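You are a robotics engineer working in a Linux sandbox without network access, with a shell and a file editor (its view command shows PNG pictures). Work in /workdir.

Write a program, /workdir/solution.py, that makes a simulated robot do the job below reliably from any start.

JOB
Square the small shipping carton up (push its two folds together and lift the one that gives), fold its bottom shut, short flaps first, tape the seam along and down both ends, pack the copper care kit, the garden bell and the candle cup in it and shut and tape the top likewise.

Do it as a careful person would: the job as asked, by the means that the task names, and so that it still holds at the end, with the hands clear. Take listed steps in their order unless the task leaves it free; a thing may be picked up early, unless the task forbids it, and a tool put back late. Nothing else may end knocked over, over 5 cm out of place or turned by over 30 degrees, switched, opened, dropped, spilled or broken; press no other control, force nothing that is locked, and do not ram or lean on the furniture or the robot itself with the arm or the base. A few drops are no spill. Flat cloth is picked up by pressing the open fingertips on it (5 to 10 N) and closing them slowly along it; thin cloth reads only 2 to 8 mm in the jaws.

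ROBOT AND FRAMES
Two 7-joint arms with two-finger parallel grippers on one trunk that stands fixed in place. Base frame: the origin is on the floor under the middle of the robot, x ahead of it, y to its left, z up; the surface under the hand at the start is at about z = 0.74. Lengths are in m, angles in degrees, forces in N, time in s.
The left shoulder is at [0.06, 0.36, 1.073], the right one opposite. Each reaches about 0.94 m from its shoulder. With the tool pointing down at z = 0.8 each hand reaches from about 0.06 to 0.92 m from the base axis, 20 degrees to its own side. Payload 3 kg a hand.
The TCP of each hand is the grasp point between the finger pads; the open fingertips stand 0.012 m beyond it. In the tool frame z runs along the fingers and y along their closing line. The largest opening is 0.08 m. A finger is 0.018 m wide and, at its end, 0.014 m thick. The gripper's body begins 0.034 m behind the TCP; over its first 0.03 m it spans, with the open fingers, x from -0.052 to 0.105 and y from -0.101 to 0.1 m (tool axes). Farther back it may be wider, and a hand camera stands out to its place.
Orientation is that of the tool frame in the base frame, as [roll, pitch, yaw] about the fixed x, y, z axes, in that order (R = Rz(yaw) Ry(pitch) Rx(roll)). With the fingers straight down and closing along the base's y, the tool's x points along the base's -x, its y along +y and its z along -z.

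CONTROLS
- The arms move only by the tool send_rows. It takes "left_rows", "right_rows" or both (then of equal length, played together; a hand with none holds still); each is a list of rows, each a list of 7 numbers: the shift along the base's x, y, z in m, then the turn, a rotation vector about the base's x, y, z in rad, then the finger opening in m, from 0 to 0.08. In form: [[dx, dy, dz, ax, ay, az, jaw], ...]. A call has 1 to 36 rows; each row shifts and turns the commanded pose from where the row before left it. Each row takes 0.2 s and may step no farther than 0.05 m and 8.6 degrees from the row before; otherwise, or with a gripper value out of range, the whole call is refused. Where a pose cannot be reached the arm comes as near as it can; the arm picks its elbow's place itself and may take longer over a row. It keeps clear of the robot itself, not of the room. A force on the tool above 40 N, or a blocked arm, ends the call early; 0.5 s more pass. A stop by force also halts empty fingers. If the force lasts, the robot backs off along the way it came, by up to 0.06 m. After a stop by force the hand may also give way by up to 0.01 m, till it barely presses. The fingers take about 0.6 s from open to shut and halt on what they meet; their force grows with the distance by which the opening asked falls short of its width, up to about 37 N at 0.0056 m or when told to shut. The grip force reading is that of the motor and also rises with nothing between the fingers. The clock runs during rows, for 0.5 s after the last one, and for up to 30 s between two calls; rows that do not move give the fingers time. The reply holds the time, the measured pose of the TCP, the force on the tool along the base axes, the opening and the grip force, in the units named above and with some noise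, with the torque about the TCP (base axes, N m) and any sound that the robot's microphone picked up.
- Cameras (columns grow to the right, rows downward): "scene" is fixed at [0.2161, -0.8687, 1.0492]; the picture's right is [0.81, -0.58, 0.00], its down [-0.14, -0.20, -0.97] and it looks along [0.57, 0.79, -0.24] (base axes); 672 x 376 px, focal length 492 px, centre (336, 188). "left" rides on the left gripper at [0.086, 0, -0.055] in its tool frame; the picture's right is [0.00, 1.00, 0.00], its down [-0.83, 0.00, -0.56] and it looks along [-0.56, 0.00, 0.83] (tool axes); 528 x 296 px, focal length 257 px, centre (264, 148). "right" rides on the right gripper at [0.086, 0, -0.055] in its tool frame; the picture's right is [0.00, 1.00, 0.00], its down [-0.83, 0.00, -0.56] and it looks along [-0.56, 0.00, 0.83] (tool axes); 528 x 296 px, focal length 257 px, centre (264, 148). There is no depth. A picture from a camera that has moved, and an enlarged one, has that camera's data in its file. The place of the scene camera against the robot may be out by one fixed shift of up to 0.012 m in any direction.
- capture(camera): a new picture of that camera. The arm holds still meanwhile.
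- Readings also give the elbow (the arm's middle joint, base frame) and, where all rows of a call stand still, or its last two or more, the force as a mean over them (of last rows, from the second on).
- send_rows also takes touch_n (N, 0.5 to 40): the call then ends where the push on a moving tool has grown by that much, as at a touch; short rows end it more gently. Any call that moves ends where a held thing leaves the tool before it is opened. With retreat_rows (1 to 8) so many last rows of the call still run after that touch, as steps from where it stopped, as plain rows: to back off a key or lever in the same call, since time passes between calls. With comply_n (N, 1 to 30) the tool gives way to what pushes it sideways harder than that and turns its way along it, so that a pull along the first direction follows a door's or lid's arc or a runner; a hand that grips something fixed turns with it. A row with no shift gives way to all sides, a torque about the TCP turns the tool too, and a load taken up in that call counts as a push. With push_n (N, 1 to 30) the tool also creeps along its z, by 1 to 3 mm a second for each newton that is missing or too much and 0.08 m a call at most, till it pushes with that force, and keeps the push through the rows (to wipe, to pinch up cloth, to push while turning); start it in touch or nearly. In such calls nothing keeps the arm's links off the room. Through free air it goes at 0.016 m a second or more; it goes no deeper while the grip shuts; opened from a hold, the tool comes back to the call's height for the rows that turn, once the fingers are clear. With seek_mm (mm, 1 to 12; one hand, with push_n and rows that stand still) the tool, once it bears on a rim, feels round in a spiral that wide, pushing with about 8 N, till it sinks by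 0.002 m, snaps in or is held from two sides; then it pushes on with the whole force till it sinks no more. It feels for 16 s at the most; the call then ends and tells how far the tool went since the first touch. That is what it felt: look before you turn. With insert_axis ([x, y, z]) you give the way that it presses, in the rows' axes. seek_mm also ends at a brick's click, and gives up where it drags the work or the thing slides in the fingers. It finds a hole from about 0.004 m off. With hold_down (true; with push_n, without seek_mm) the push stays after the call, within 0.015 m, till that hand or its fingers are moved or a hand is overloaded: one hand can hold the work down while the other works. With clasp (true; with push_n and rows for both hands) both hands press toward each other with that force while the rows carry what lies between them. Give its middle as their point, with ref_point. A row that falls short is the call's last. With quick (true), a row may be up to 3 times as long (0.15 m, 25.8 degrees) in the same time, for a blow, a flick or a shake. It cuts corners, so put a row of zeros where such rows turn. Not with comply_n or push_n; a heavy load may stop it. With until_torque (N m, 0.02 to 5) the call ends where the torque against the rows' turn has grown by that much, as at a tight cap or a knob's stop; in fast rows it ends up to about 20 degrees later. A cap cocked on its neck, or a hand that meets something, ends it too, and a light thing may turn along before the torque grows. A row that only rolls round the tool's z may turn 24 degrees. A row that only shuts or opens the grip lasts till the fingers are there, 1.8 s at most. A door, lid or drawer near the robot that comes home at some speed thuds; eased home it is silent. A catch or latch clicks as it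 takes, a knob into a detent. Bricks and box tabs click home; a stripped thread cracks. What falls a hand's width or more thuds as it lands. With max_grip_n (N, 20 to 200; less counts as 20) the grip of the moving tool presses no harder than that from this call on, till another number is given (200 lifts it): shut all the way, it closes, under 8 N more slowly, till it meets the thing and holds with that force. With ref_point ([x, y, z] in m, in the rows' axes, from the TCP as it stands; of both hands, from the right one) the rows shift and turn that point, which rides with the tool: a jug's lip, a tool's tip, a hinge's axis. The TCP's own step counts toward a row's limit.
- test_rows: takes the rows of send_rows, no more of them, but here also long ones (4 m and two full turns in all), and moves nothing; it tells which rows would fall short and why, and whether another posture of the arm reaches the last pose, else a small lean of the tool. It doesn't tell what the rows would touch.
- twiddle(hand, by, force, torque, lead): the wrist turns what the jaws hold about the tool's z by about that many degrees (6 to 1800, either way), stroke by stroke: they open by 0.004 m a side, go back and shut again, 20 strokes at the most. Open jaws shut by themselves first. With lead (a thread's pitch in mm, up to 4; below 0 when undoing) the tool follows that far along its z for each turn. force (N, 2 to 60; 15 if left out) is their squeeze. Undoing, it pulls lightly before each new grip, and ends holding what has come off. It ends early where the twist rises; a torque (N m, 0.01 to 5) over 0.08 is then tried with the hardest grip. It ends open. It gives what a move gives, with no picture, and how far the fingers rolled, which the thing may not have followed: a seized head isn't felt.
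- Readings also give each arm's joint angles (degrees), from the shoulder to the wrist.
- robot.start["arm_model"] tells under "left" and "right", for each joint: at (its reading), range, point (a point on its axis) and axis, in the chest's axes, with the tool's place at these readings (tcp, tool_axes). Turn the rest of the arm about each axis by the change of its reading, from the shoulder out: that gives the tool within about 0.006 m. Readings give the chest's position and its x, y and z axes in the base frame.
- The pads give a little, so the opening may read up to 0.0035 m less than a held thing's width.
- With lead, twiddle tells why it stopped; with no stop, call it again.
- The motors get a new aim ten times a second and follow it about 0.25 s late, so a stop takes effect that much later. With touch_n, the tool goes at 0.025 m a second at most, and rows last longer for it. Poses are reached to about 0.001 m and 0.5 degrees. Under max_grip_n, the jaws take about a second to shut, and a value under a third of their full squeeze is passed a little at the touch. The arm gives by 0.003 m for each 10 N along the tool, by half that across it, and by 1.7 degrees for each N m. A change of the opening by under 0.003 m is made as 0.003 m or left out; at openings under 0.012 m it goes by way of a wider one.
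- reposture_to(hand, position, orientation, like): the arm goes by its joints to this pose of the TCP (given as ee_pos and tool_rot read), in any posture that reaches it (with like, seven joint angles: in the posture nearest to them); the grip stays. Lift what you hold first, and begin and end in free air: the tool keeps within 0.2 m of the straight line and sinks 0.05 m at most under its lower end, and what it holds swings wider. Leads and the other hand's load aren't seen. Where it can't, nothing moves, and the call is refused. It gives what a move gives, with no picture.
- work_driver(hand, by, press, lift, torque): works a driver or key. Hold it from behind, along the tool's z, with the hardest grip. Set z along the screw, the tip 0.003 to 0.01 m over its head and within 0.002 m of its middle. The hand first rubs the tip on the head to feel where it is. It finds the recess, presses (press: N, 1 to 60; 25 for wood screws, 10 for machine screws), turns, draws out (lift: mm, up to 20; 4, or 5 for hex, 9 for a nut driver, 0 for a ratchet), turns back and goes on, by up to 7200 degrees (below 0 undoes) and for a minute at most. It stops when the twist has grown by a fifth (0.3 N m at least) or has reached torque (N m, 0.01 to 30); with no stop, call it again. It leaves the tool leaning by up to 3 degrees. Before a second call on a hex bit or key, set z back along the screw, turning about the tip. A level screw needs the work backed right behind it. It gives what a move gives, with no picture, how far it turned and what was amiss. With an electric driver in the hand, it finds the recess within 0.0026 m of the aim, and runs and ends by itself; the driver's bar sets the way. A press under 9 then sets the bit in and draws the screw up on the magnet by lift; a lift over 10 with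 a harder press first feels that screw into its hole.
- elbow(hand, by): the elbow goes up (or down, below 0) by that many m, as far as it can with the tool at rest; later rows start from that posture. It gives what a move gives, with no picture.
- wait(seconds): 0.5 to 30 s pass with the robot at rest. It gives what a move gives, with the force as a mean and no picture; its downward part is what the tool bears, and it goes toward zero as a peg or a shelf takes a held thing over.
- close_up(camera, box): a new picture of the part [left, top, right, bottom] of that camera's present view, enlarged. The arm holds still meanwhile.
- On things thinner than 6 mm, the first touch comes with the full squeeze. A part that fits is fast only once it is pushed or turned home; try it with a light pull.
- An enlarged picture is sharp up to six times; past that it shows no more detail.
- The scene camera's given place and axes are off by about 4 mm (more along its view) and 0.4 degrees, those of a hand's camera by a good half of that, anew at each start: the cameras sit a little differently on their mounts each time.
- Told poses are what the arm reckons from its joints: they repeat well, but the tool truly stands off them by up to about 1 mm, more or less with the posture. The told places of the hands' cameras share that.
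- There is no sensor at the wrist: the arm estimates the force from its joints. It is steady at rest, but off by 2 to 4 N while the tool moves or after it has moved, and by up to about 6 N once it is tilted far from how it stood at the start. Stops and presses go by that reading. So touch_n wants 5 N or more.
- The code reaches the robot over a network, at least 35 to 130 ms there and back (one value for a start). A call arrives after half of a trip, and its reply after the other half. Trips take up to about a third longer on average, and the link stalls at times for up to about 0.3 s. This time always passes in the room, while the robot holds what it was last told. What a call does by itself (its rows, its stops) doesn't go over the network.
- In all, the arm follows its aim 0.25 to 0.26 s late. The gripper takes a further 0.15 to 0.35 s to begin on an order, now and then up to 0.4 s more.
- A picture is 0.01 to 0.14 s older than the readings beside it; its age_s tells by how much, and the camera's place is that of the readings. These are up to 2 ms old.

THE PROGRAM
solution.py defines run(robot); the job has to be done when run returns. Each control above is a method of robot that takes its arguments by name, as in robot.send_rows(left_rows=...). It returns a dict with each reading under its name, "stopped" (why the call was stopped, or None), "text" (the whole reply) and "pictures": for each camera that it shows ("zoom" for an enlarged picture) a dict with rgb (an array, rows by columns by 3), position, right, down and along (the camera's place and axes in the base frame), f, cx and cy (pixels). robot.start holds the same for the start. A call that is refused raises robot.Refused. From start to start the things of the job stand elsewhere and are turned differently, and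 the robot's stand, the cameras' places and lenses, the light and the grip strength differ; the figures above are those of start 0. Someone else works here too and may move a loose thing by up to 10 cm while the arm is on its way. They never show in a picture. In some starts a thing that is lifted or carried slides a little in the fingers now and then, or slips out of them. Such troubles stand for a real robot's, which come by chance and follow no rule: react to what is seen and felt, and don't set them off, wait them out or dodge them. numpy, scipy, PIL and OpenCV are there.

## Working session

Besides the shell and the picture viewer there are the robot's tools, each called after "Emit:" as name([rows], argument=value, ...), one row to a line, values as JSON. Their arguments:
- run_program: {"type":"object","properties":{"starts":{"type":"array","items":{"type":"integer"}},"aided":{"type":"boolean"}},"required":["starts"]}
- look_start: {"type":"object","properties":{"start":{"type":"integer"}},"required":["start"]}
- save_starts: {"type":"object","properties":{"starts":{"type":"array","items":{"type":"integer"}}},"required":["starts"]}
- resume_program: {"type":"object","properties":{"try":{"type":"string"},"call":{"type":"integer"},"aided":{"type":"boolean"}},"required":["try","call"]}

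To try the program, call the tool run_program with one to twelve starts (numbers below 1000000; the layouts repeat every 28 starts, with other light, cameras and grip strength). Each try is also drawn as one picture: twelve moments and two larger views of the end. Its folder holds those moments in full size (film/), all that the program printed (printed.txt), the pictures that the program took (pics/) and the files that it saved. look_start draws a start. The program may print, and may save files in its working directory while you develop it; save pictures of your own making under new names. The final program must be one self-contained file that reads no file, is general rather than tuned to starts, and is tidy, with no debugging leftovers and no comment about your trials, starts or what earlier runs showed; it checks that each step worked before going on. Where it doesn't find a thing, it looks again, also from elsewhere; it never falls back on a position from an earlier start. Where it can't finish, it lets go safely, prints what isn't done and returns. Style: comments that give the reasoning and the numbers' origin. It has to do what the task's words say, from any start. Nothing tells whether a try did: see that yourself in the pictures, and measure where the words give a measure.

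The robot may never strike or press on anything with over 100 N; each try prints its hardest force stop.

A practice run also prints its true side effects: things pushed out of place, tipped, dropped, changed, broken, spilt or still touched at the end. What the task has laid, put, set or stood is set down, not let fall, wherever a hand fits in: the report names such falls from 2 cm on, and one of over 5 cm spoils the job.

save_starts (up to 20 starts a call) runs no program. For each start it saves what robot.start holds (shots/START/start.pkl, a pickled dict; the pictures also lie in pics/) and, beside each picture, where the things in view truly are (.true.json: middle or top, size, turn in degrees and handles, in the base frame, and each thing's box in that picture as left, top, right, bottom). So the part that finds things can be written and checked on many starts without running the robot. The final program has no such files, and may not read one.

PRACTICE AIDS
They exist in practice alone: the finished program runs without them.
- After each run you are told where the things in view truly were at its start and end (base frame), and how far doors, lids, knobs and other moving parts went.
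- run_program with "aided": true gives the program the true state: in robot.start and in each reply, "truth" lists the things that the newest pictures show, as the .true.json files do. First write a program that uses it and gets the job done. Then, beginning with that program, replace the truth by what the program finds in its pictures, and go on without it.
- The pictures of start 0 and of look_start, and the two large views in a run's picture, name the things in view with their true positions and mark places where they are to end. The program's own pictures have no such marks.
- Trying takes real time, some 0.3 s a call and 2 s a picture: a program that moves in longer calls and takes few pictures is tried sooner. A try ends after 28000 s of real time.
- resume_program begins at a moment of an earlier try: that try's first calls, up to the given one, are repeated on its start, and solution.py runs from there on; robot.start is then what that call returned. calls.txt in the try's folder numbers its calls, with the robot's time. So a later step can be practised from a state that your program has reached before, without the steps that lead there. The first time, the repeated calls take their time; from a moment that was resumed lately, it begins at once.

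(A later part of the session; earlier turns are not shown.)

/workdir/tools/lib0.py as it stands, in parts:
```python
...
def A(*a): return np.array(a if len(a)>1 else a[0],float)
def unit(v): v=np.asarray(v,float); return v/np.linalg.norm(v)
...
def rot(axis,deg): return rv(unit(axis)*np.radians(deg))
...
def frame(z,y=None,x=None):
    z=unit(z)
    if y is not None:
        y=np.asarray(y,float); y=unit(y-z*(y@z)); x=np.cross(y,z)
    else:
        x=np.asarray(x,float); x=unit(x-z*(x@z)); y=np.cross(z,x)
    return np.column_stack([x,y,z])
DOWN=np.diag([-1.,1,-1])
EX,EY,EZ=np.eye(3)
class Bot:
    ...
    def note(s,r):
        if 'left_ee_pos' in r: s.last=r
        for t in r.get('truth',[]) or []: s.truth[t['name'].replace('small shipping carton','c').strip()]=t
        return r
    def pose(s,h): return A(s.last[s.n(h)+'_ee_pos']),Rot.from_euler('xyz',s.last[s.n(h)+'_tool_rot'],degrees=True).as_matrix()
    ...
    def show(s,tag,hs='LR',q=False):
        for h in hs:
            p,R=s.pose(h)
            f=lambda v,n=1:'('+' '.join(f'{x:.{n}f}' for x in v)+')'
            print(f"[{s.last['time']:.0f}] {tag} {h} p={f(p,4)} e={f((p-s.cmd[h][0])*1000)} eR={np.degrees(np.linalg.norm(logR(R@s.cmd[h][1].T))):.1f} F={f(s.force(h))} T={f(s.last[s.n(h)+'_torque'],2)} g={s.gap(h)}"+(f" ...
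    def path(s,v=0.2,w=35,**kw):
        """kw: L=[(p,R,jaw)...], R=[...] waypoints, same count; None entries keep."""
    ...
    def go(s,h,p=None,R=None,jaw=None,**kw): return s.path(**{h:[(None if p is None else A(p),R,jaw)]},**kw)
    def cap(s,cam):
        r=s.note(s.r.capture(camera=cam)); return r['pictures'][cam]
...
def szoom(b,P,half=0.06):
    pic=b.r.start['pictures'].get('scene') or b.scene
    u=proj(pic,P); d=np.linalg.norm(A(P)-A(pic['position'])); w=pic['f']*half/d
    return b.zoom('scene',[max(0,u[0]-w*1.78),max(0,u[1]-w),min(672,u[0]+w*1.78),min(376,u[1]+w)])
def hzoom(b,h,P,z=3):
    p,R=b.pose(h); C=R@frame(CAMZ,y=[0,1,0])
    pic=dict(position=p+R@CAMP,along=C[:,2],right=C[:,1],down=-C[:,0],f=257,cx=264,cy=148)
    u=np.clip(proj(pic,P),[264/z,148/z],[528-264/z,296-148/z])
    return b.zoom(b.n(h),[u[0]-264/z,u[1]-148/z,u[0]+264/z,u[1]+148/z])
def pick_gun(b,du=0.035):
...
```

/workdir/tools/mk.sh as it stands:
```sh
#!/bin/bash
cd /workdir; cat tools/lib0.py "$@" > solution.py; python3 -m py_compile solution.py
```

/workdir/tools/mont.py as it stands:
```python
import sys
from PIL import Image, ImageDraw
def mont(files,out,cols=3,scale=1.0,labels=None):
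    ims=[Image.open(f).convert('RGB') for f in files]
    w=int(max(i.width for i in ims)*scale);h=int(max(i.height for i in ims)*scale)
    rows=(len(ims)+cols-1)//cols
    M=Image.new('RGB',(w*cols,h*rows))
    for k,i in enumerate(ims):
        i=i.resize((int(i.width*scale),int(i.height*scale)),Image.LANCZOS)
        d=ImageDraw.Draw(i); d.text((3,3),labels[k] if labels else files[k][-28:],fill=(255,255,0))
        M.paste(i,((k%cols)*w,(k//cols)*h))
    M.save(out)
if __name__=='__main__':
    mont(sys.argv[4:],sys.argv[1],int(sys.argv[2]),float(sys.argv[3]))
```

```bash
cd /workdir; cat > ex/e7.py <<'E'
def run(robot):
    b=Bot(robot)
    c=A(b.truth['c']['centre']); c[2]=0.74
    du=0.035
    pick_gun(b,du)
    roller=DOWN@A(0.2368-du,-0.0324,0)
    b.go('R',A(0.6,-0.42,1.05))
    Rv=frame(EY,x=EZ)
    b.go('R',A(0.65,-0.25,1.05),Rv); b.show('vert','R',True)
    RL=rot(EX,-25)@frame(-EZ,x=EY)
    b.go('L',c+[0.0,0.02,0.08],RL,0.05); b.go('L',c+[0,0.02,0.018],v=0.05); b.show('hold','L')
    def put(P,R,**k): return b.go('R',P-R@roller,R,**k)
    zs=0.7524+0.012
    P=A(c[0]+0.05,c[1]-0.15,zs)
    put(P+EZ*0.02,Rv); b.note(robot.wait(seconds=0.5)); b.show('above','R',True); szoom(b,P,0.06)
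    for dz in (0.002,0,-0.002):
        put(P+EZ*dz,Rv,v=0.02); b.show(dz,'R')
    szoom(b,P,0.06)
    for dy in (0.01,0.03,0.06,0.10):
        put(P+EZ*dz-EX*dy,Rv,v=0.03); b.show(dy,'R')
    szoom(b,P-EX*0.05,0.06); hzoom(b,'L',P-EX*0.08)
    Q=P-EX*0.1
    for dz in (0.005,0.015,0.03,0.06):
        put(Q+EZ*dz,Rv,v=0.03); b.show(dz,'R'); szoom(b,Q,0.06)
E
tools/mk.sh ex/e7.py
```

```text
(no output)
```

Emit:
run_program(starts=[20], aided=true)

```text
start 20: the program ran to its end; ended at 40 s after 30 calls; force stops 0; side effects: ship carton left is still touched; ship gun is still touched; picture: runs/016_start20/film.png
truly, at the start (base frame, m): small shipping carton middle [0.69, -0.075, 0.742], turned -90.0 degrees; copper care kit middle [0.715, 0.345, 0.756], turned 86.0 degrees; small shipping carton inside top [0.64, -0.075, 0.818], turned -90.0 degrees; garden bell middle [0.826, 0.197, 0.765], turned -48.0 degrees; candle cup middle [0.55, 0.226, 0.759], turned -122.0 degrees; small shipping carton back bottom flap middle [0.596, -0.225, 0.751], turned to 0.0 degrees (shut 90.0, open 0.0); small shipping carton right bottom flap middle [0.6, -0.26, 0.744], turned to -0.0 degrees (shut 90.0, open 0.0); small shipping carton front bottom flap middle [0.596, -0.075, 0.742], turned to 0.0 degrees (shut 90.0, open 0.0); small shipping carton back wall middle [0.69, -0.225, 0.751], turned to 178.0 degrees (shut 90.0, open 0.0); small shipping carton left bottom flap middle [0.6, -0.04, 0.748], turned to 0.0 degrees (shut 90.0, open 0.0); small shipping carton right wall middle [0.69, -0.26, 0.744], turned to 2.0 degrees (shut 90.0, open 0.0); small shipping carton left wall middle [0.69, -0.04, 0.748], turned to 2.0 degrees (shut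 90.0, open 0.0); small shipping carton back top flap middle [0.784, -0.225, 0.751], turned to 0.0 degrees (shut 90.0, open 0.0); small shipping carton right top flap middle [0.78, -0.26, 0.744], turned to -0.0 degrees (shut 90.0, open 0.0); small shipping carton front top flap middle [0.784, -0.075, 0.742], turned to 0.0 degrees (shut 90.0, open 0.0); small shipping carton left top flap middle [0.78, -0.04, 0.748], turned to 0.0 degrees (shut 90.0, open 0.0)
truly, at the end (base frame, m): small shipping carton middle [0.691, -0.076, 0.742], turned -90.0 degrees; copper care kit middle [0.715, 0.345, 0.756], turned 86.0 degrees; small shipping carton inside top [0.642, -0.076, 0.818], turned -90.0 degrees; garden bell middle [0.826, 0.197, 0.765], turned -48.0 degrees; candle cup middle [0.55, 0.226, 0.759], turned -122.0 degrees; small shipping carton left wall middle [0.692, -0.041, 0.748], turned to 2.0 degrees (shut 90.0, open 0.0); red tape gun middle [0.69, -0.197, 0.975], turned 90.0 degrees; small shipping carton left top flap middle [0.781, -0.041, 0.748], turned to 0.0 degrees (shut 90.0, open 0.0); small shipping carton left bottom flap middle [0.602, -0.041, 0.748], turned to 0.0 degrees (shut 90.0, open 0.0); small shipping carton front top flap middle [0.785, -0.076, 0.742], turned to 0.0 degrees (shut 90.0, open 0.0); small shipping carton front bottom flap middle [0.598, -0.076, 0.742], turned to 0.0 degrees (shut 90.0, open 0.0); small shipping carton back wall middle [0.691, -0.226, 0.751], turned to 178.0 degrees (shut 90.0, open 0.0); small shipping carton back top flap middle [0.785, -0.226, 0.751], turned to 0.0 degrees (shut 90.0, open 0.0); small shipping carton back bottom flap middle [0.597, -0.226, 0.751], turned to 0.0 degrees (shut 90.0,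 open 0.0); small shipping carton right wall middle [0.691, -0.261, 0.744], turned to 2.0 degrees (shut 90.0, open 0.0); small shipping carton right top flap middle [0.781, -0.261, 0.744], turned to -0.0 degrees (shut 90.0, open 0.0)
truly, parts that move: small shipping carton back bottom flap turns from 90 (shut) to 0 (open) degrees: 0 at the start, 0 to 0 on the way, 0 at the end; small shipping carton right bottom flap turns from 90 (shut) to 0 (open) degrees: -0 at the start, -0 to -0 on the way, -0 at the end; small shipping carton front bottom flap turns from 90 (shut) to 0 (open) degrees: 0 at the start, 0 to 0 on the way, 0 at the end; small shipping carton back wall turns from 90 (shut) to 0 (open) degrees: 178 at the start, 178 to 178 on the way, 178 at the end; small shipping carton left bottom flap turns from 90 (shut) to 0 (open) degrees: 0 at the start, 0 to 0 on the way, 0 at the end; small shipping carton right wall turns from 90 (shut) to 0 (open) degrees: 2 at the start, 2 to 2 on the way, 2 at the end; small shipping carton left wall turns from 90 (shut) to 0 (open) degrees: 2 at the start, 2 to 2 on the way, 2 at the end; small shipping carton back top flap turns from 90 (shut) to 0 (open) degrees: 0 at the start, 0 to 0 on the way, 0 at the end
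[16] vert R p=(0.6503 -0.2505 1.0499) e=(0.3 -0.5 -0.1) eR=0.3 F=(2.3 1.4 -2.9) T=(-0.04 -0.04 -0.17) g=0.022 q=(-11 25 0 110 82 97 45)
[22] hold L p=(0.6915 -0.0549 0.7649) e=(1.5 0.1 6.9) eR=0.2 F=(-7.0 4.4 17.1) T=(-0.21 0.15 0.26) g=0.05
[25] above R p=(0.7727 -0.2261 0.9867) e=(0.3 -1.1 0.5) eR=0.2 F=(2.1 2.1 -2.5) T=(-0.36 -0.13 -0.21) g=0.022 q=(-7 50 1 78 85 95 52)
[26] 0.002 R p=(0.7728 -0.2260 0.9682) e=(0.4 -1.0 0.0) eR=0.1 F=(2.6 1.7 -1.9) T=(-0.28 -0.15 -0.24) g=0.022
[27] 0 R p=(0.7726 -0.2261 0.9666) e=(0.2 -1.1 0.4) eR=0.2 F=(2.4 2.3 -1.3) T=(-0.40 0.02 -0.40) g=0.022
[28] -0.002 R p=(0.7728 -0.2256 0.9648) e=(0.4 -0.6 0.6) eR=0.2 F=(3.0 2.2 -2.4) T=(-0.23 -0.01 -0.34) g=0.022
[29] 0.01 R p=(0.7626 -0.2260 0.9647) e=(0.2 -1.0 0.5) eR=0.1 F=(3.7 1.9 -3.6) T=(-0.05 -0.03 -0.07) g=0.022
[31] 0.03 R p=(0.7432 -0.2260 0.9643) e=(0.8 -1.0 0.1) eR=0.2 F=(4.6 3.4 -2.7) T=(-0.04 -0.07 0.10) g=0.022
[32] 0.06 R p=(0.7126 -0.2260 0.9644) e=(0.2 -1.0 0.2) eR=0.2 F=(2.1 2.2 -3.4) T=(-0.25 -0.13 -0.31) g=0.022
[34] 0.1 R p=(0.6731 -0.2258 0.9642) e=(0.7 -0.8 0.0) eR=0.2 F=(2.3 2.6 -2.9) T=(-0.12 -0.01 -0.26) g=0.022
[36] 0.005 R p=(0.6728 -0.2258 0.9716) e=(0.4 -0.8 0.4) eR=0.2 F=(3.4 3.2 -4.1) T=(-0.11 0.16 -0.24) g=0.022
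[37] 0.015 R p=(0.6730 -0.2258 0.9814) e=(0.6 -0.8 0.2) eR=0.2 F=(2.4 1.9 -3.1) T=(-0.27 -0.01 -0.38) g=0.022
[38] 0.03 R p=(0.6732 -0.2253 0.9966) e=(0.8 -0.3 0.4) eR=0.2 F=(2.6 1.5 -3.6) T=(-0.03 0.08 -0.26) g=0.022
[40] 0.06 R p=(0.6731 -0.2260 1.0266) e=(0.7 -1.0 0.4) eR=0.2 F=(3.8 2.1 -4.5) T=(-0.05 0.03 -0.01) g=0.022
```

```bash
cd /workdir; cat > tools/last.sh <<'E'
#!/bin/bash
# montage of the pictures of the last run: cols scale [pattern]
cd /workdir; d=$(ls -d runs/* | tail -1); python3 tools/mont.py v/a.png ${1:-3} ${2:-0.8} $(ls $d/pics/*${3}*.png | grep -v /000_)
E
chmod +x tools/last.sh; tools/last.sh 3 0.9 zoom
```

```text
(no output)
```

View /workdir/v/a.png

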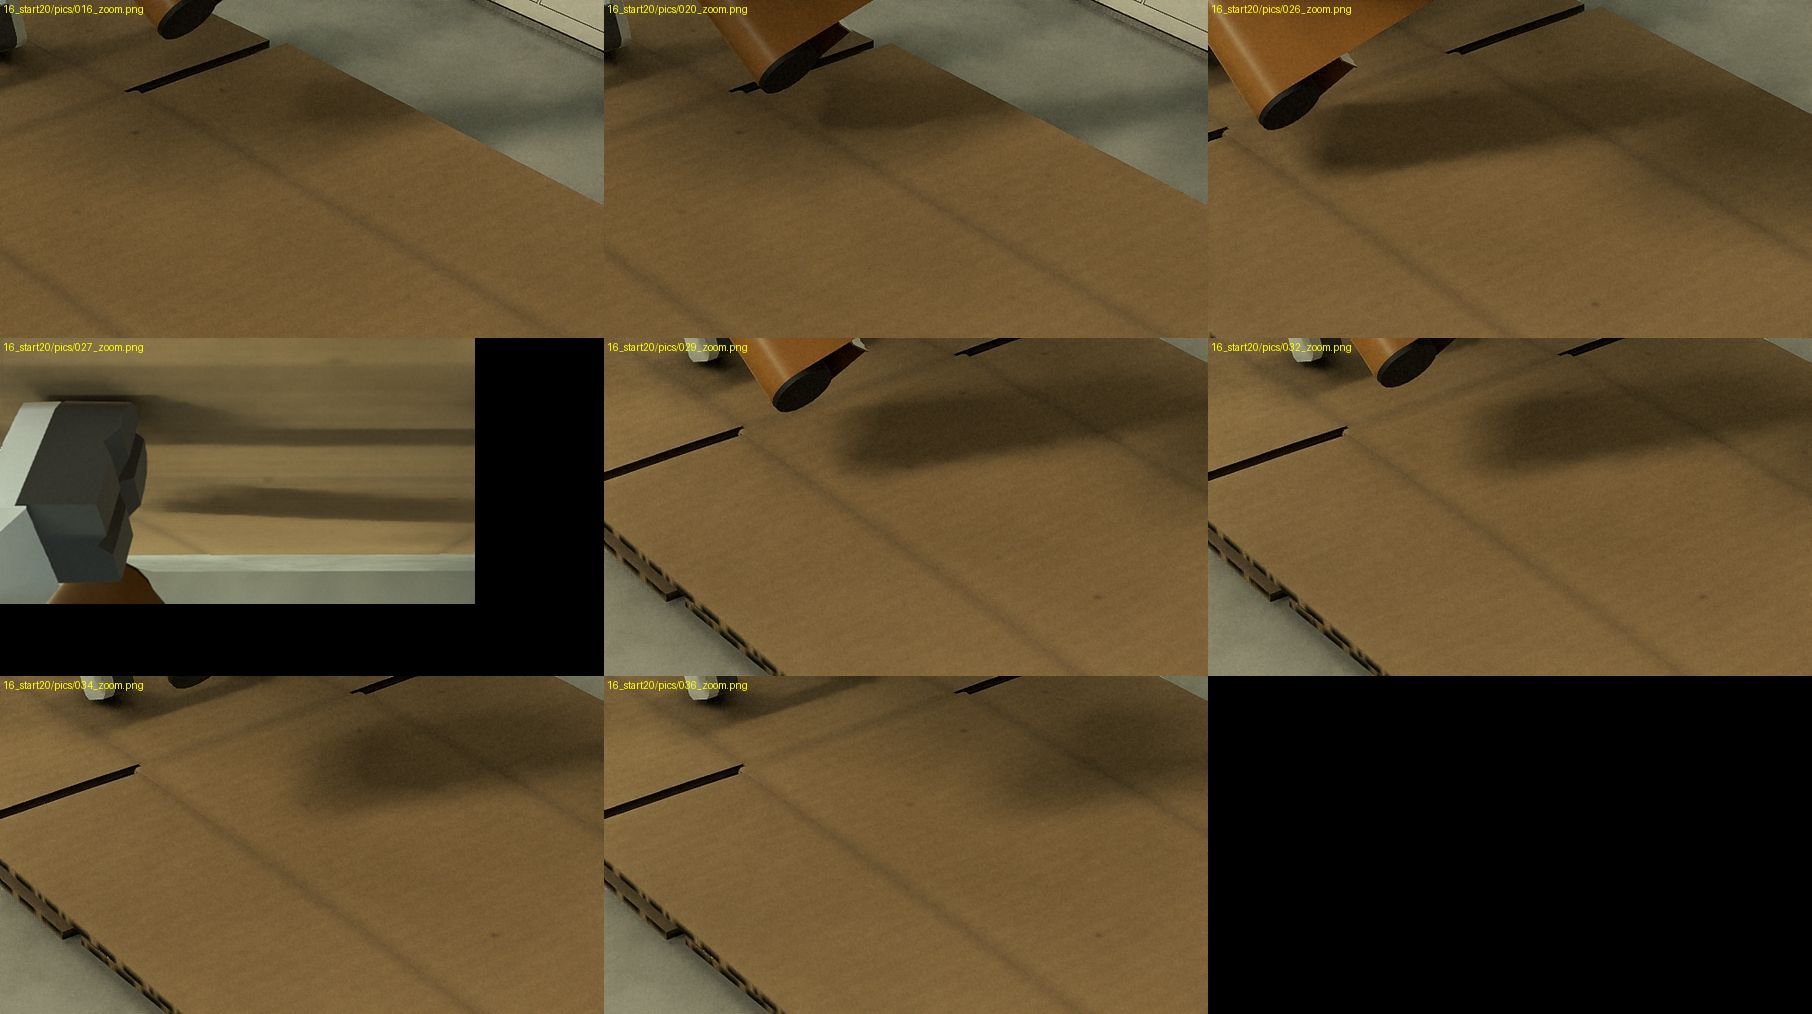

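```bash
cd /workdir; cat > ex/e8.py <<'E'
def run(robot):
    b=Bot(robot)
    pic=robot.start['pictures']['scene']; o=A(pic['position'])
    P=A(0.55,-0.33,1.0)
    d=unit((P-o)*[1,1,0])
    for R in (frame(-EZ,y=d),frame(-EZ,x=-d)):
        b.go('R',P,R,0.04); szoom(b,P+EZ*0.08,0.12); szoom(b,P+EZ*0.015,0.04); print(b.pose('R'))
    b.go('R',P,DOWN,0.04)
    for du,dz in ((0.035,0),(0.035,-0.008),(0.02,-0.013)):
        b.go('R',A(0.65,-0.5,0.98),DOWN,0.05); b.cap('right')
        t=b.truth['red tape gun']; H=A(t['handles'][0]); u=unit(A(t['centre'])-H); u=rot(EZ,-np.degrees(np.arctan2(18,94)))@u
        G=frame(EZ,x=u); R=G@DOWN; p=H+u*du+EZ*dz
        b.path(R=[(p+EZ*0.08,R),(p,)],v=0.15); b.show('at','R'); b.go('R',jaw=0.0); print(b.last['right_grip_force'])
        szoom(b,p,0.05)
        r=b.go('R',p+EZ*0.1,v=0.06); b.show('up','R'); b.cap('right'); print(b.truth['red tape gun'])
        b.path(R=[(p+EZ*0.15,),(p+EZ*0.1,)],v=0.25); b.cap('right'); print(b.truth['red tape gun'])
        szoom(b,p+EZ*0.1,0.07)
        b.go('R',p,v=0.06); b.go('R',jaw=0.05); b.go('R',p+EZ*0.1)
E
tools/mk.sh ex/e8.py
```

```text
(no output)
```

Emit:
run_program(starts=[20], aided=true)

```text
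start 20: the program ran to its end; ended at 51 s after 46 calls; force stops 0; side effects: none; picture: runs/017_start20/film.png
truly, at the start (base frame, m): small shipping carton middle [0.69, -0.075, 0.742], turned -90.0 degrees; copper care kit middle [0.715, 0.345, 0.756], turned 86.0 degrees; small shipping carton inside top [0.64, -0.075, 0.818], turned -90.0 degrees; garden bell middle [0.826, 0.197, 0.765], turned -48.0 degrees; candle cup middle [0.55, 0.226, 0.759], turned -122.0 degrees; small shipping carton back bottom flap middle [0.596, -0.225, 0.751], turned to 0.0 degrees (shut 90.0, open 0.0); small shipping carton right bottom flap middle [0.6, -0.26, 0.744], turned to -0.0 degrees (shut 90.0, open 0.0); small shipping carton front bottom flap middle [0.596, -0.075, 0.742], turned to 0.0 degrees (shut 90.0, open 0.0); small shipping carton back wall middle [0.69, -0.225, 0.751], turned to 178.0 degrees (shut 90.0, open 0.0); small shipping carton left bottom flap middle [0.6, -0.04, 0.748], turned to 0.0 degrees (shut 90.0, open 0.0); small shipping carton right wall middle [0.69, -0.26, 0.744], turned to 2.0 degrees (shut 90.0, open 0.0); small shipping carton left wall middle [0.69, -0.04, 0.748], turned to 2.0 degrees (shut 90.0, open 0.0); small shipping carton back top flap middle [0.784, -0.225, 0.751], turned to 0.0 degrees (shut 90.0, open 0.0); small shipping carton right top flap middle [0.78, -0.26, 0.744], turned to -0.0 degrees (shut 90.0, open 0.0); small shipping carton front top flap middle [0.784, -0.075, 0.742], turned to 0.0 degrees (shut 90.0, open 0.0); small shipping carton left top flap middle [0.78, -0.04, 0.748], turned to 0.0 degrees (shut 90.0, open 0.0)
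truly, at the end (base frame, m): small shipping carton middle [0.69, -0.075, 0.742], turned -90.0 degrees; copper care kit middle [0.715, 0.345, 0.756], turned 86.0 degrees; small shipping carton inside top [0.64, -0.075, 0.818], turned -90.0 degrees; garden bell middle [0.826, 0.197, 0.765], turned -48.0 degrees; candle cup middle [0.55, 0.226, 0.759], turned -122.0 degrees; red tape gun middle [0.728, -0.506, 0.769], turned 8.0 degrees; small shipping carton right wall middle [0.69, -0.26, 0.744], turned to 2.0 degrees (shut 90.0, open 0.0); small shipping carton right bottom flap middle [0.6, -0.26, 0.744], turned to -0.0 degrees (shut 90.0, open 0.0); small shipping carton right top flap middle [0.78, -0.26, 0.744], turned to -0.0 degrees (shut 90.0, open 0.0); small shipping carton back wall middle [0.69, -0.225, 0.751], turned to 178.0 degrees (shut 90.0, open 0.0); small shipping carton back bottom flap middle [0.596, -0.225, 0.751], turned to 0.0 degrees (shut 90.0, open 0.0); small shipping carton back top flap middle [0.784, -0.225, 0.751], turned to 0.0 degrees (shut 90.0, open 0.0)
truly, parts that move: small shipping carton back bottom flap turns from 90 (shut) to 0 (open) degrees: 0 at the start, 0 to 0 on the way, 0 at the end; small shipping carton right bottom flap turns from 90 (shut) to 0 (open) degrees: -0 at the start, -0 to -0 on the way, -0 at the end; small shipping carton front bottom flap turns from 90 (shut) to 0 (open) degrees: 0 at the start, 0 to 0 on the way, 0 at the end; small shipping carton back wall turns from 90 (shut) to 0 (open) degrees: 178 at the start, 178 to 178 on the way, 178 at the end; small shipping carton left bottom flap turns from 90 (shut) to 0 (open) degrees: 0 at the start, 0 to 0 on the way, 0 at the end; small shipping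 carton right wall turns from 90 (shut) to 0 (open) degrees: 2 at the start, 2 to 2 on the way, 2 at the end; small shipping carton left wall turns from 90 (shut) to 0 (open) degrees: 2 at the start, 2 to 2 on the way, 2 at the end; small shipping carton back top flap turns from 90 (shut) to 0 (open) degrees: 0 at the start, 0 to 0 on the way, 0 at the end
(array([ 0.5495, -0.3305,  1.0003]), array([[-0.7869,  0.617 , -0.0038],
       [ 0.617 ,  0.7869,  0.0008],
       [ 0.0035, -0.0017, -1.    ]]))
(array([ 0.55  , -0.3292,  1.0005]), array([[-0.6157, -0.788 , -0.0035],
       [-0.788 ,  0.6157, -0.0017],
       [ 0.0035,  0.0017, -1.    ]]))
[12] at R p=(0.6699 -0.5327 0.7682) e=(0.4 0.5 -0.8) eR=0.1 F=(-1.1 0.5 0.5) T=(-0.08 -0.20 -0.23) g=0.05
24.6
[16] up R p=(0.6693 -0.5334 0.8694) e=(-0.2 -0.2 0.4) eR=0.0 F=(0.1 1.1 -4.6) T=(-0.14 0.17 -0.26) g=0.022
{'name': 'red tape gun', 'centre': [0.719, -0.507, 0.844], 'size': [0.307, 0.125, 0.058], 'yaw': 9.0, 'tilt': 25, 'foot_top_z': [0.753, 0.936], 'handles': [[0.638, -0.538, 0.884]]}
{'name': 'red tape gun', 'centre': [0.717, -0.508, 0.839], 'size': [0.307, 0.125, 0.058], 'yaw': 9.0, 'tilt': 30, 'foot_top_z': [0.736, 0.942], 'handles': [[0.64, -0.538, 0.887]]}
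[26] at R p=(0.6710 -0.5319 0.7610) e=(0.4 0.8 0.0) eR=0.1 F=(-0.5 1.2 0.4) T=(-0.19 -0.41 -0.20) g=0.05
25.1
[30] up R p=(0.6701 -0.5319 0.8602) e=(-0.5 0.8 -0.8) eR=0.1 F=(0.0 1.3 -4.1) T=(-0.31 0.15 -0.21) g=0.022
{'name': 'red tape gun', 'centre': [0.724, -0.506, 0.844], 'size': [0.307, 0.125, 0.058], 'yaw': 9.0, 'tilt': 24, 'foot_top_z': [0.755, 0.933], 'handles': [[0.642, -0.536, 0.882]]}
{'name': 'red tape gun', 'centre': [0.724, -0.506, 0.844], 'size': [0.307, 0.125, 0.058], 'yaw': 9.0, 'tilt': 24, 'foot_top_z': [0.755, 0.933], 'handles': [[0.643, -0.536, 0.882]]}
[41] at R p=(0.6588 -0.5338 0.7558) e=(1.0 0.3 -0.2) eR=0.4 F=(-0.6 1.0 0.8) T=(-0.17 -0.12 -0.32) g=0.05
25.0
[44] up R p=(0.6579 -0.5339 0.8553) e=(0.1 0.2 -0.7) eR=0.3 F=(0.5 0.3 -5.4) T=(-0.28 0.37 -0.22) g=0.022
{'name': 'red tape gun', 'centre': [0.728, -0.506, 0.851], 'size': [0.307, 0.125, 0.058], 'yaw': 8.0, 'tilt': 14, 'foot_top_z': [0.786, 0.915], 'handles': [[0.64, -0.536, 0.873]]}
{'name': 'red tape gun', 'centre': [0.728, -0.506, 0.851], 'size': [0.307, 0.125, 0.058], 'yaw': 8.0, 'tilt': 14, 'foot_top_z': [0.786, 0.916], 'handles': [[0.64, -0.536, 0.873]]}
```

```bash
cd /workdir; tools/last.sh 3 0.9 zoom
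```

```text
(no output)
```

View /workdir/v/a.png

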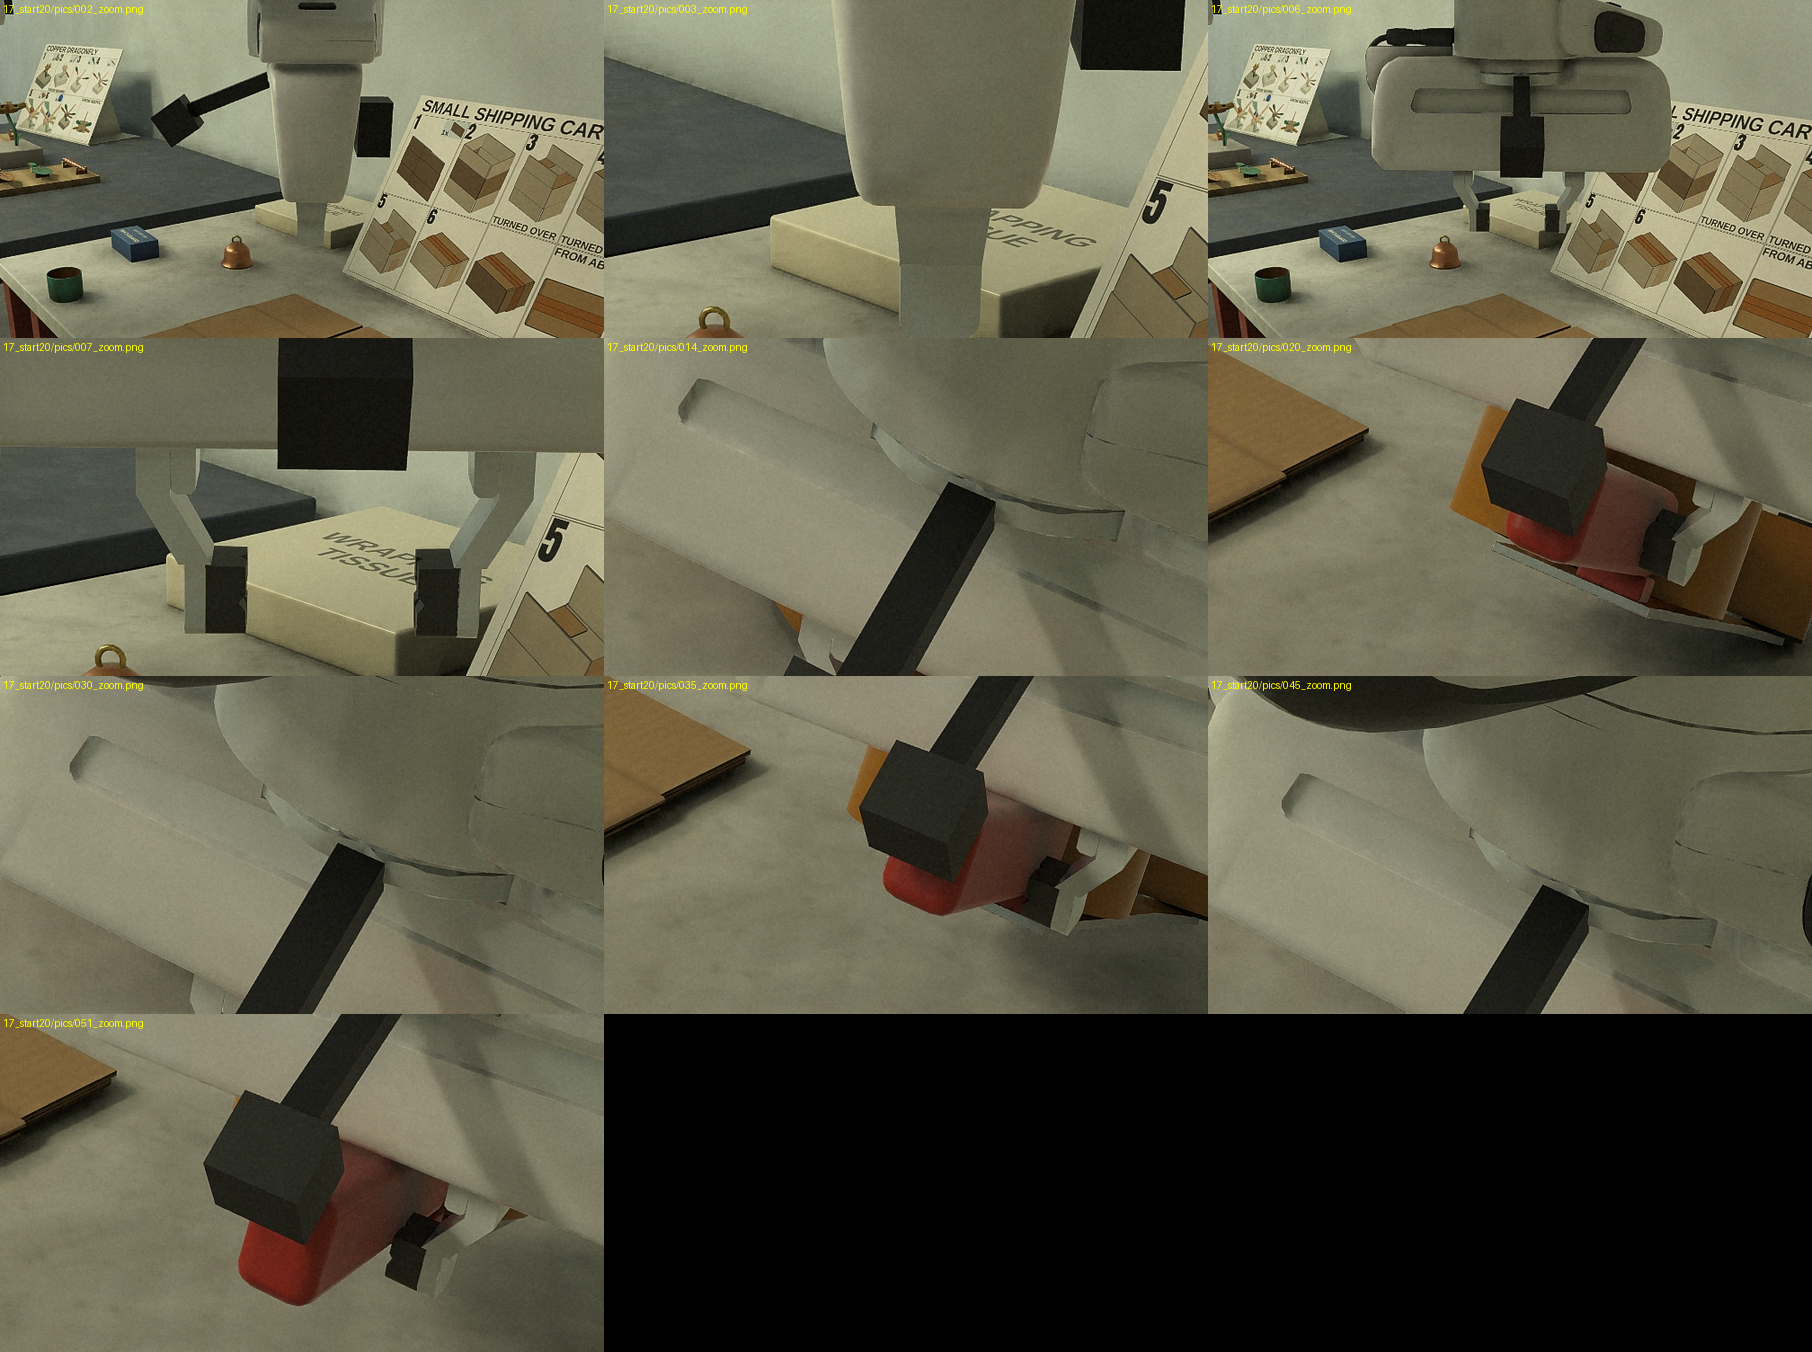

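```bash
cd /workdir; ls; ls ex runs tools; cat tools/lib0.py; cat tools/mk.sh tools/last.sh
```

```text
__pycache__
ex
pics
runs
shots
solution.py
start0
tools
v
ex:
e1.py
e2.py
e3.py
e4.py
e5.py
e6.py
e7.py
e8.py

runs:
003_start0
004_start0
005_start0
006_start0
007_start0
008_start4
009_start19
010_start20
011_start20
012_start20
013_start20
014_start20
015_start20
016_start20
017_start20

tools:
kin.py
last.sh
lib0.py
mk.sh
mont.py
pv.py
import numpy as np, time
from scipy.spatial.transform import Rotation as Rot
from PIL import Image
np.set_printoptions(precision=4,suppress=True,linewidth=160)
def A(*a): return np.array(a if len(a)>1 else a[0],float)
def unit(v): v=np.asarray(v,float); return v/np.linalg.norm(v)
def rv(v): return Rot.from_rotvec(v).as_matrix()
def rot(axis,deg): return rv(unit(axis)*np.radians(deg))
def logR(R): return Rot.from_matrix(R).as_rotvec()
def frame(z,y=None,x=None):
    z=unit(z)
    if y is not None:
        y=np.asarray(y,float); y=unit(y-z*(y@z)); x=np.cross(y,z)
    else:
        x=np.asarray(x,float); x=unit(x-z*(x@z)); y=np.cross(z,x)
    return np.column_stack([x,y,z])
DOWN=np.diag([-1.,1,-1])
EX,EY,EZ=np.eye(3)
class Bot:
    def __init__(s,robot):
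        s.r=robot; s.last=robot.start; s.cmd={}; s.jaw={}; s.truth={}
        s.note(robot.start)
        for h in 'LR': s.cmd[h]=s.pose(h); s.jaw[h]=s.gap(h)
    def n(s,h): return {'L':'left','R':'right'}[h]
    def note(s,r):
        if 'left_ee_pos' in r: s.last=r
        for t in r.get('truth',[]) or []: s.truth[t['name'].replace('small shipping carton','c').strip()]=t
        return r
    def pose(s,h): return A(s.last[s.n(h)+'_ee_pos']),Rot.from_euler('xyz',s.last[s.n(h)+'_tool_rot'],degrees=True).as_matrix()
    def gap(s,h): return s.last[s.n(h)+'_finger_gap']
    def force(s,h): return A(s.last[s.n(h)+'_ft_force'])
    def q(s,h): return A(s.last[s.n(h)+'_joint angles'])
    def show(s,tag,hs='LR',q=False):
        for h in hs:
            p,R=s.pose(h)
            f=lambda v,n=1:'('+' '.join(f'{x:.{n}f}' for x in v)+')'
            print(f"[{s.last['time']:.0f}] {tag} {h} p={f(p,4)} e={f((p-s.cmd[h][0])*1000)} eR={np.degrees(np.linalg.norm(logR(R@s.cmd[h][1].T))):.1f} F={f(s.force(h))} T={f(s.last[s.n(h)+'_torque'],2)} g={s.gap(h)}"+(f" q={f(s.q(h),0)}" if q else ''))
    def path(s,v=0.2,w=35,**kw):
        """kw: L=[(p,R,jaw)...], R=[...] waypoints, same count; None entries keep."""
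        way={h:kw.pop(h) for h in 'LR' if h in kw}
        cur={h:(s.cmd[h][0].copy(),s.cmd[h][1].copy(),s.jaw[h]) for h in way}
        seq={h:[] for h in way}
        for k in range(len(next(iter(way.values())))):
            tg={};n=1
            for h in way:
                t=list(way[h][k])+[None]*3
                tg[h]=tuple(cur[h][i] if t[i] is None else t[i] for i in range(3))
                n=max(n,np.ceil(np.linalg.norm(tg[h][0]-cur[h][0])/min(v*0.2,0.049)-1e-6),np.ceil(np.degrees(np.linalg.norm(logR(tg[h][1]@cur[h][1].T)))/min(w*0.2,8.4)-1e-6))
            n=int(n)
            for h in way:
                dp=(tg[h][0]-cur[h][0])/n; dr=logR(tg[h][1]@cur[h][1].T)/n
                for i in range(n): seq[h].append(list(dp)+list(dr)+[float(tg[h][2])])
                cur[h]=tg[h]
        N=len(next(iter(seq.values())))
        for i in range(0,N,36):
            r=s.note(s.r.send_rows(**{s.n(h)+'_rows':[[float(x) for x in row] for row in seq[h][i:i+36]] for h in way},**kw))
            for h in way:
                p,R=s.cmd[h]
                for row in seq[h][i:i+36]: p=p+row[:3]; R=rv(row[3:6])@R
                s.cmd[h]=(p,R); s.jaw[h]=seq[h][i:i+36][-1][6]
            if r['stopped']:
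                print('STOPPED',r['stopped'][:90])
                for h in way: s.cmd[h]=s.pose(h)
                return r
            extra=[l for l in r['text'].split('\n') if not l.startswith(('left_','right_','chest','time','left joints','right joints'))]
            extra=[l for l in extra if not l.startswith('stops so far')]
            if extra: print('   NOTE',' | '.join(extra))
            if 'commanded pose is now' in r['text'] or 'short' in r['text']:
                for h in way: s.cmd[h]=s.pose(h)
                return r
        return r
    def go(s,h,p=None,R=None,jaw=None,**kw): return s.path(**{h:[(None if p is None else A(p),R,jaw)]},**kw)
    def cap(s,cam):
        r=s.note(s.r.capture(camera=cam)); return r['pictures'][cam]
    def zoom(s,cam,box):
        r=s.note(s.r.close_up(camera=cam,box=[int(b) for b in box])); return r['pictures']['zoom']
    def repost(s,h,p,R,like=None):
        kw={} if like is None else {'like':[float(x) for x in like]}
        r=s.note(s.r.reposture_to(hand=s.n(h),position=[float(x) for x in p],orientation=[float(x) for x in Rot.from_matrix(R).as_euler('xyz',degrees=True)],**kw))
        s.cmd[h]=(A(p),R); return r
def proj(pic,P):
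    d=np.asarray(P,float)-A(pic['position'])
    z=d@A(pic['along'])
    return np.stack([pic['cx']+pic['f']*(d@A(pic['right']))/z,pic['cy']+pic['f']*(d@A(pic['down']))/z],-1)
CAMP=A(0.086,0,-0.055); CAMZ=unit([-0.5625,0,0.8268])
def campose(eye,target,right):
    """tool pose that puts hand camera at eye looking at target"""
    C=frame(A(target)-A(eye),y=right)      # x = up
    Ct=frame(CAMZ,y=[0,1,0])
    R=C@Ct.T
    return A(eye)-R@CAMP,R
def cstate(b,tag='',cam='scene',only=None):
    b.truth={}
    if cam: b.cap(cam)
    T=b.truth; c=T.get('c')
    s=f"  <{tag}> "
    if c: s+=f"c={c['centre']} yaw={c['yaw']} tilt={c['tilt']} "
    for k,t in sorted(T.items()):
        if 'now' in t and (only is None or only in k): s+=''.join(w[0] for w in k.split()[1:])+f"={t['now']:.1f} "
    print(s)
def szoom(b,P,half=0.06):
    pic=b.r.start['pictures'].get('scene') or b.scene
    u=proj(pic,P); d=np.linalg.norm(A(P)-A(pic['position'])); w=pic['f']*half/d
    return b.zoom('scene',[max(0,u[0]-w*1.78),max(0,u[1]-w),min(672,u[0]+w*1.78),min(376,u[1]+w)])
def hzoom(b,h,P,z=3):
    p,R=b.pose(h); C=R@frame(CAMZ,y=[0,1,0])
    pic=dict(position=p+R@CAMP,along=C[:,2],right=C[:,1],down=-C[:,0],f=257,cx=264,cy=148)
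    u=np.clip(proj(pic,P),[264/z,148/z],[528-264/z,296-148/z])
    return b.zoom(b.n(h),[u[0]-264/z,u[1]-148/z,u[0]+264/z,u[1]+148/z])
def pick_gun(b,du=0.035):
    for k in range(3):
        b.go('R',A(0.65,-0.5,0.98),DOWN,0.05); b.cap('right')
        t=b.truth['red tape gun']; H=A(t['handles'][0]); u=unit(A(t['centre'])-H); u=rot(EZ,-np.degrees(np.arctan2(18,94)))@u
        G=frame(EZ,x=u); R=G@DOWN; p=H+u*du
        b.path(R=[(p+EZ*0.08,R),(p,)],v=0.15); b.go('R',jaw=0.0)
        r=b.go('R',p+EZ*0.12,v=0.06)
        if b.gap('R')>0.015: return p,R
    raise Exception('no gun')
#!/bin/bash
cd /workdir; cat tools/lib0.py "$@" > solution.py; python3 -m py_compile solution.py
#!/bin/bash
# montage of the pictures of the last run: cols scale [pattern]
cd /workdir; d=$(ls -d runs/* | tail -1); python3 tools/mont.py v/a.png ${1:-3} ${2:-0.8} $(ls $d/pics/*${3}*.png | grep -v /000_)
```

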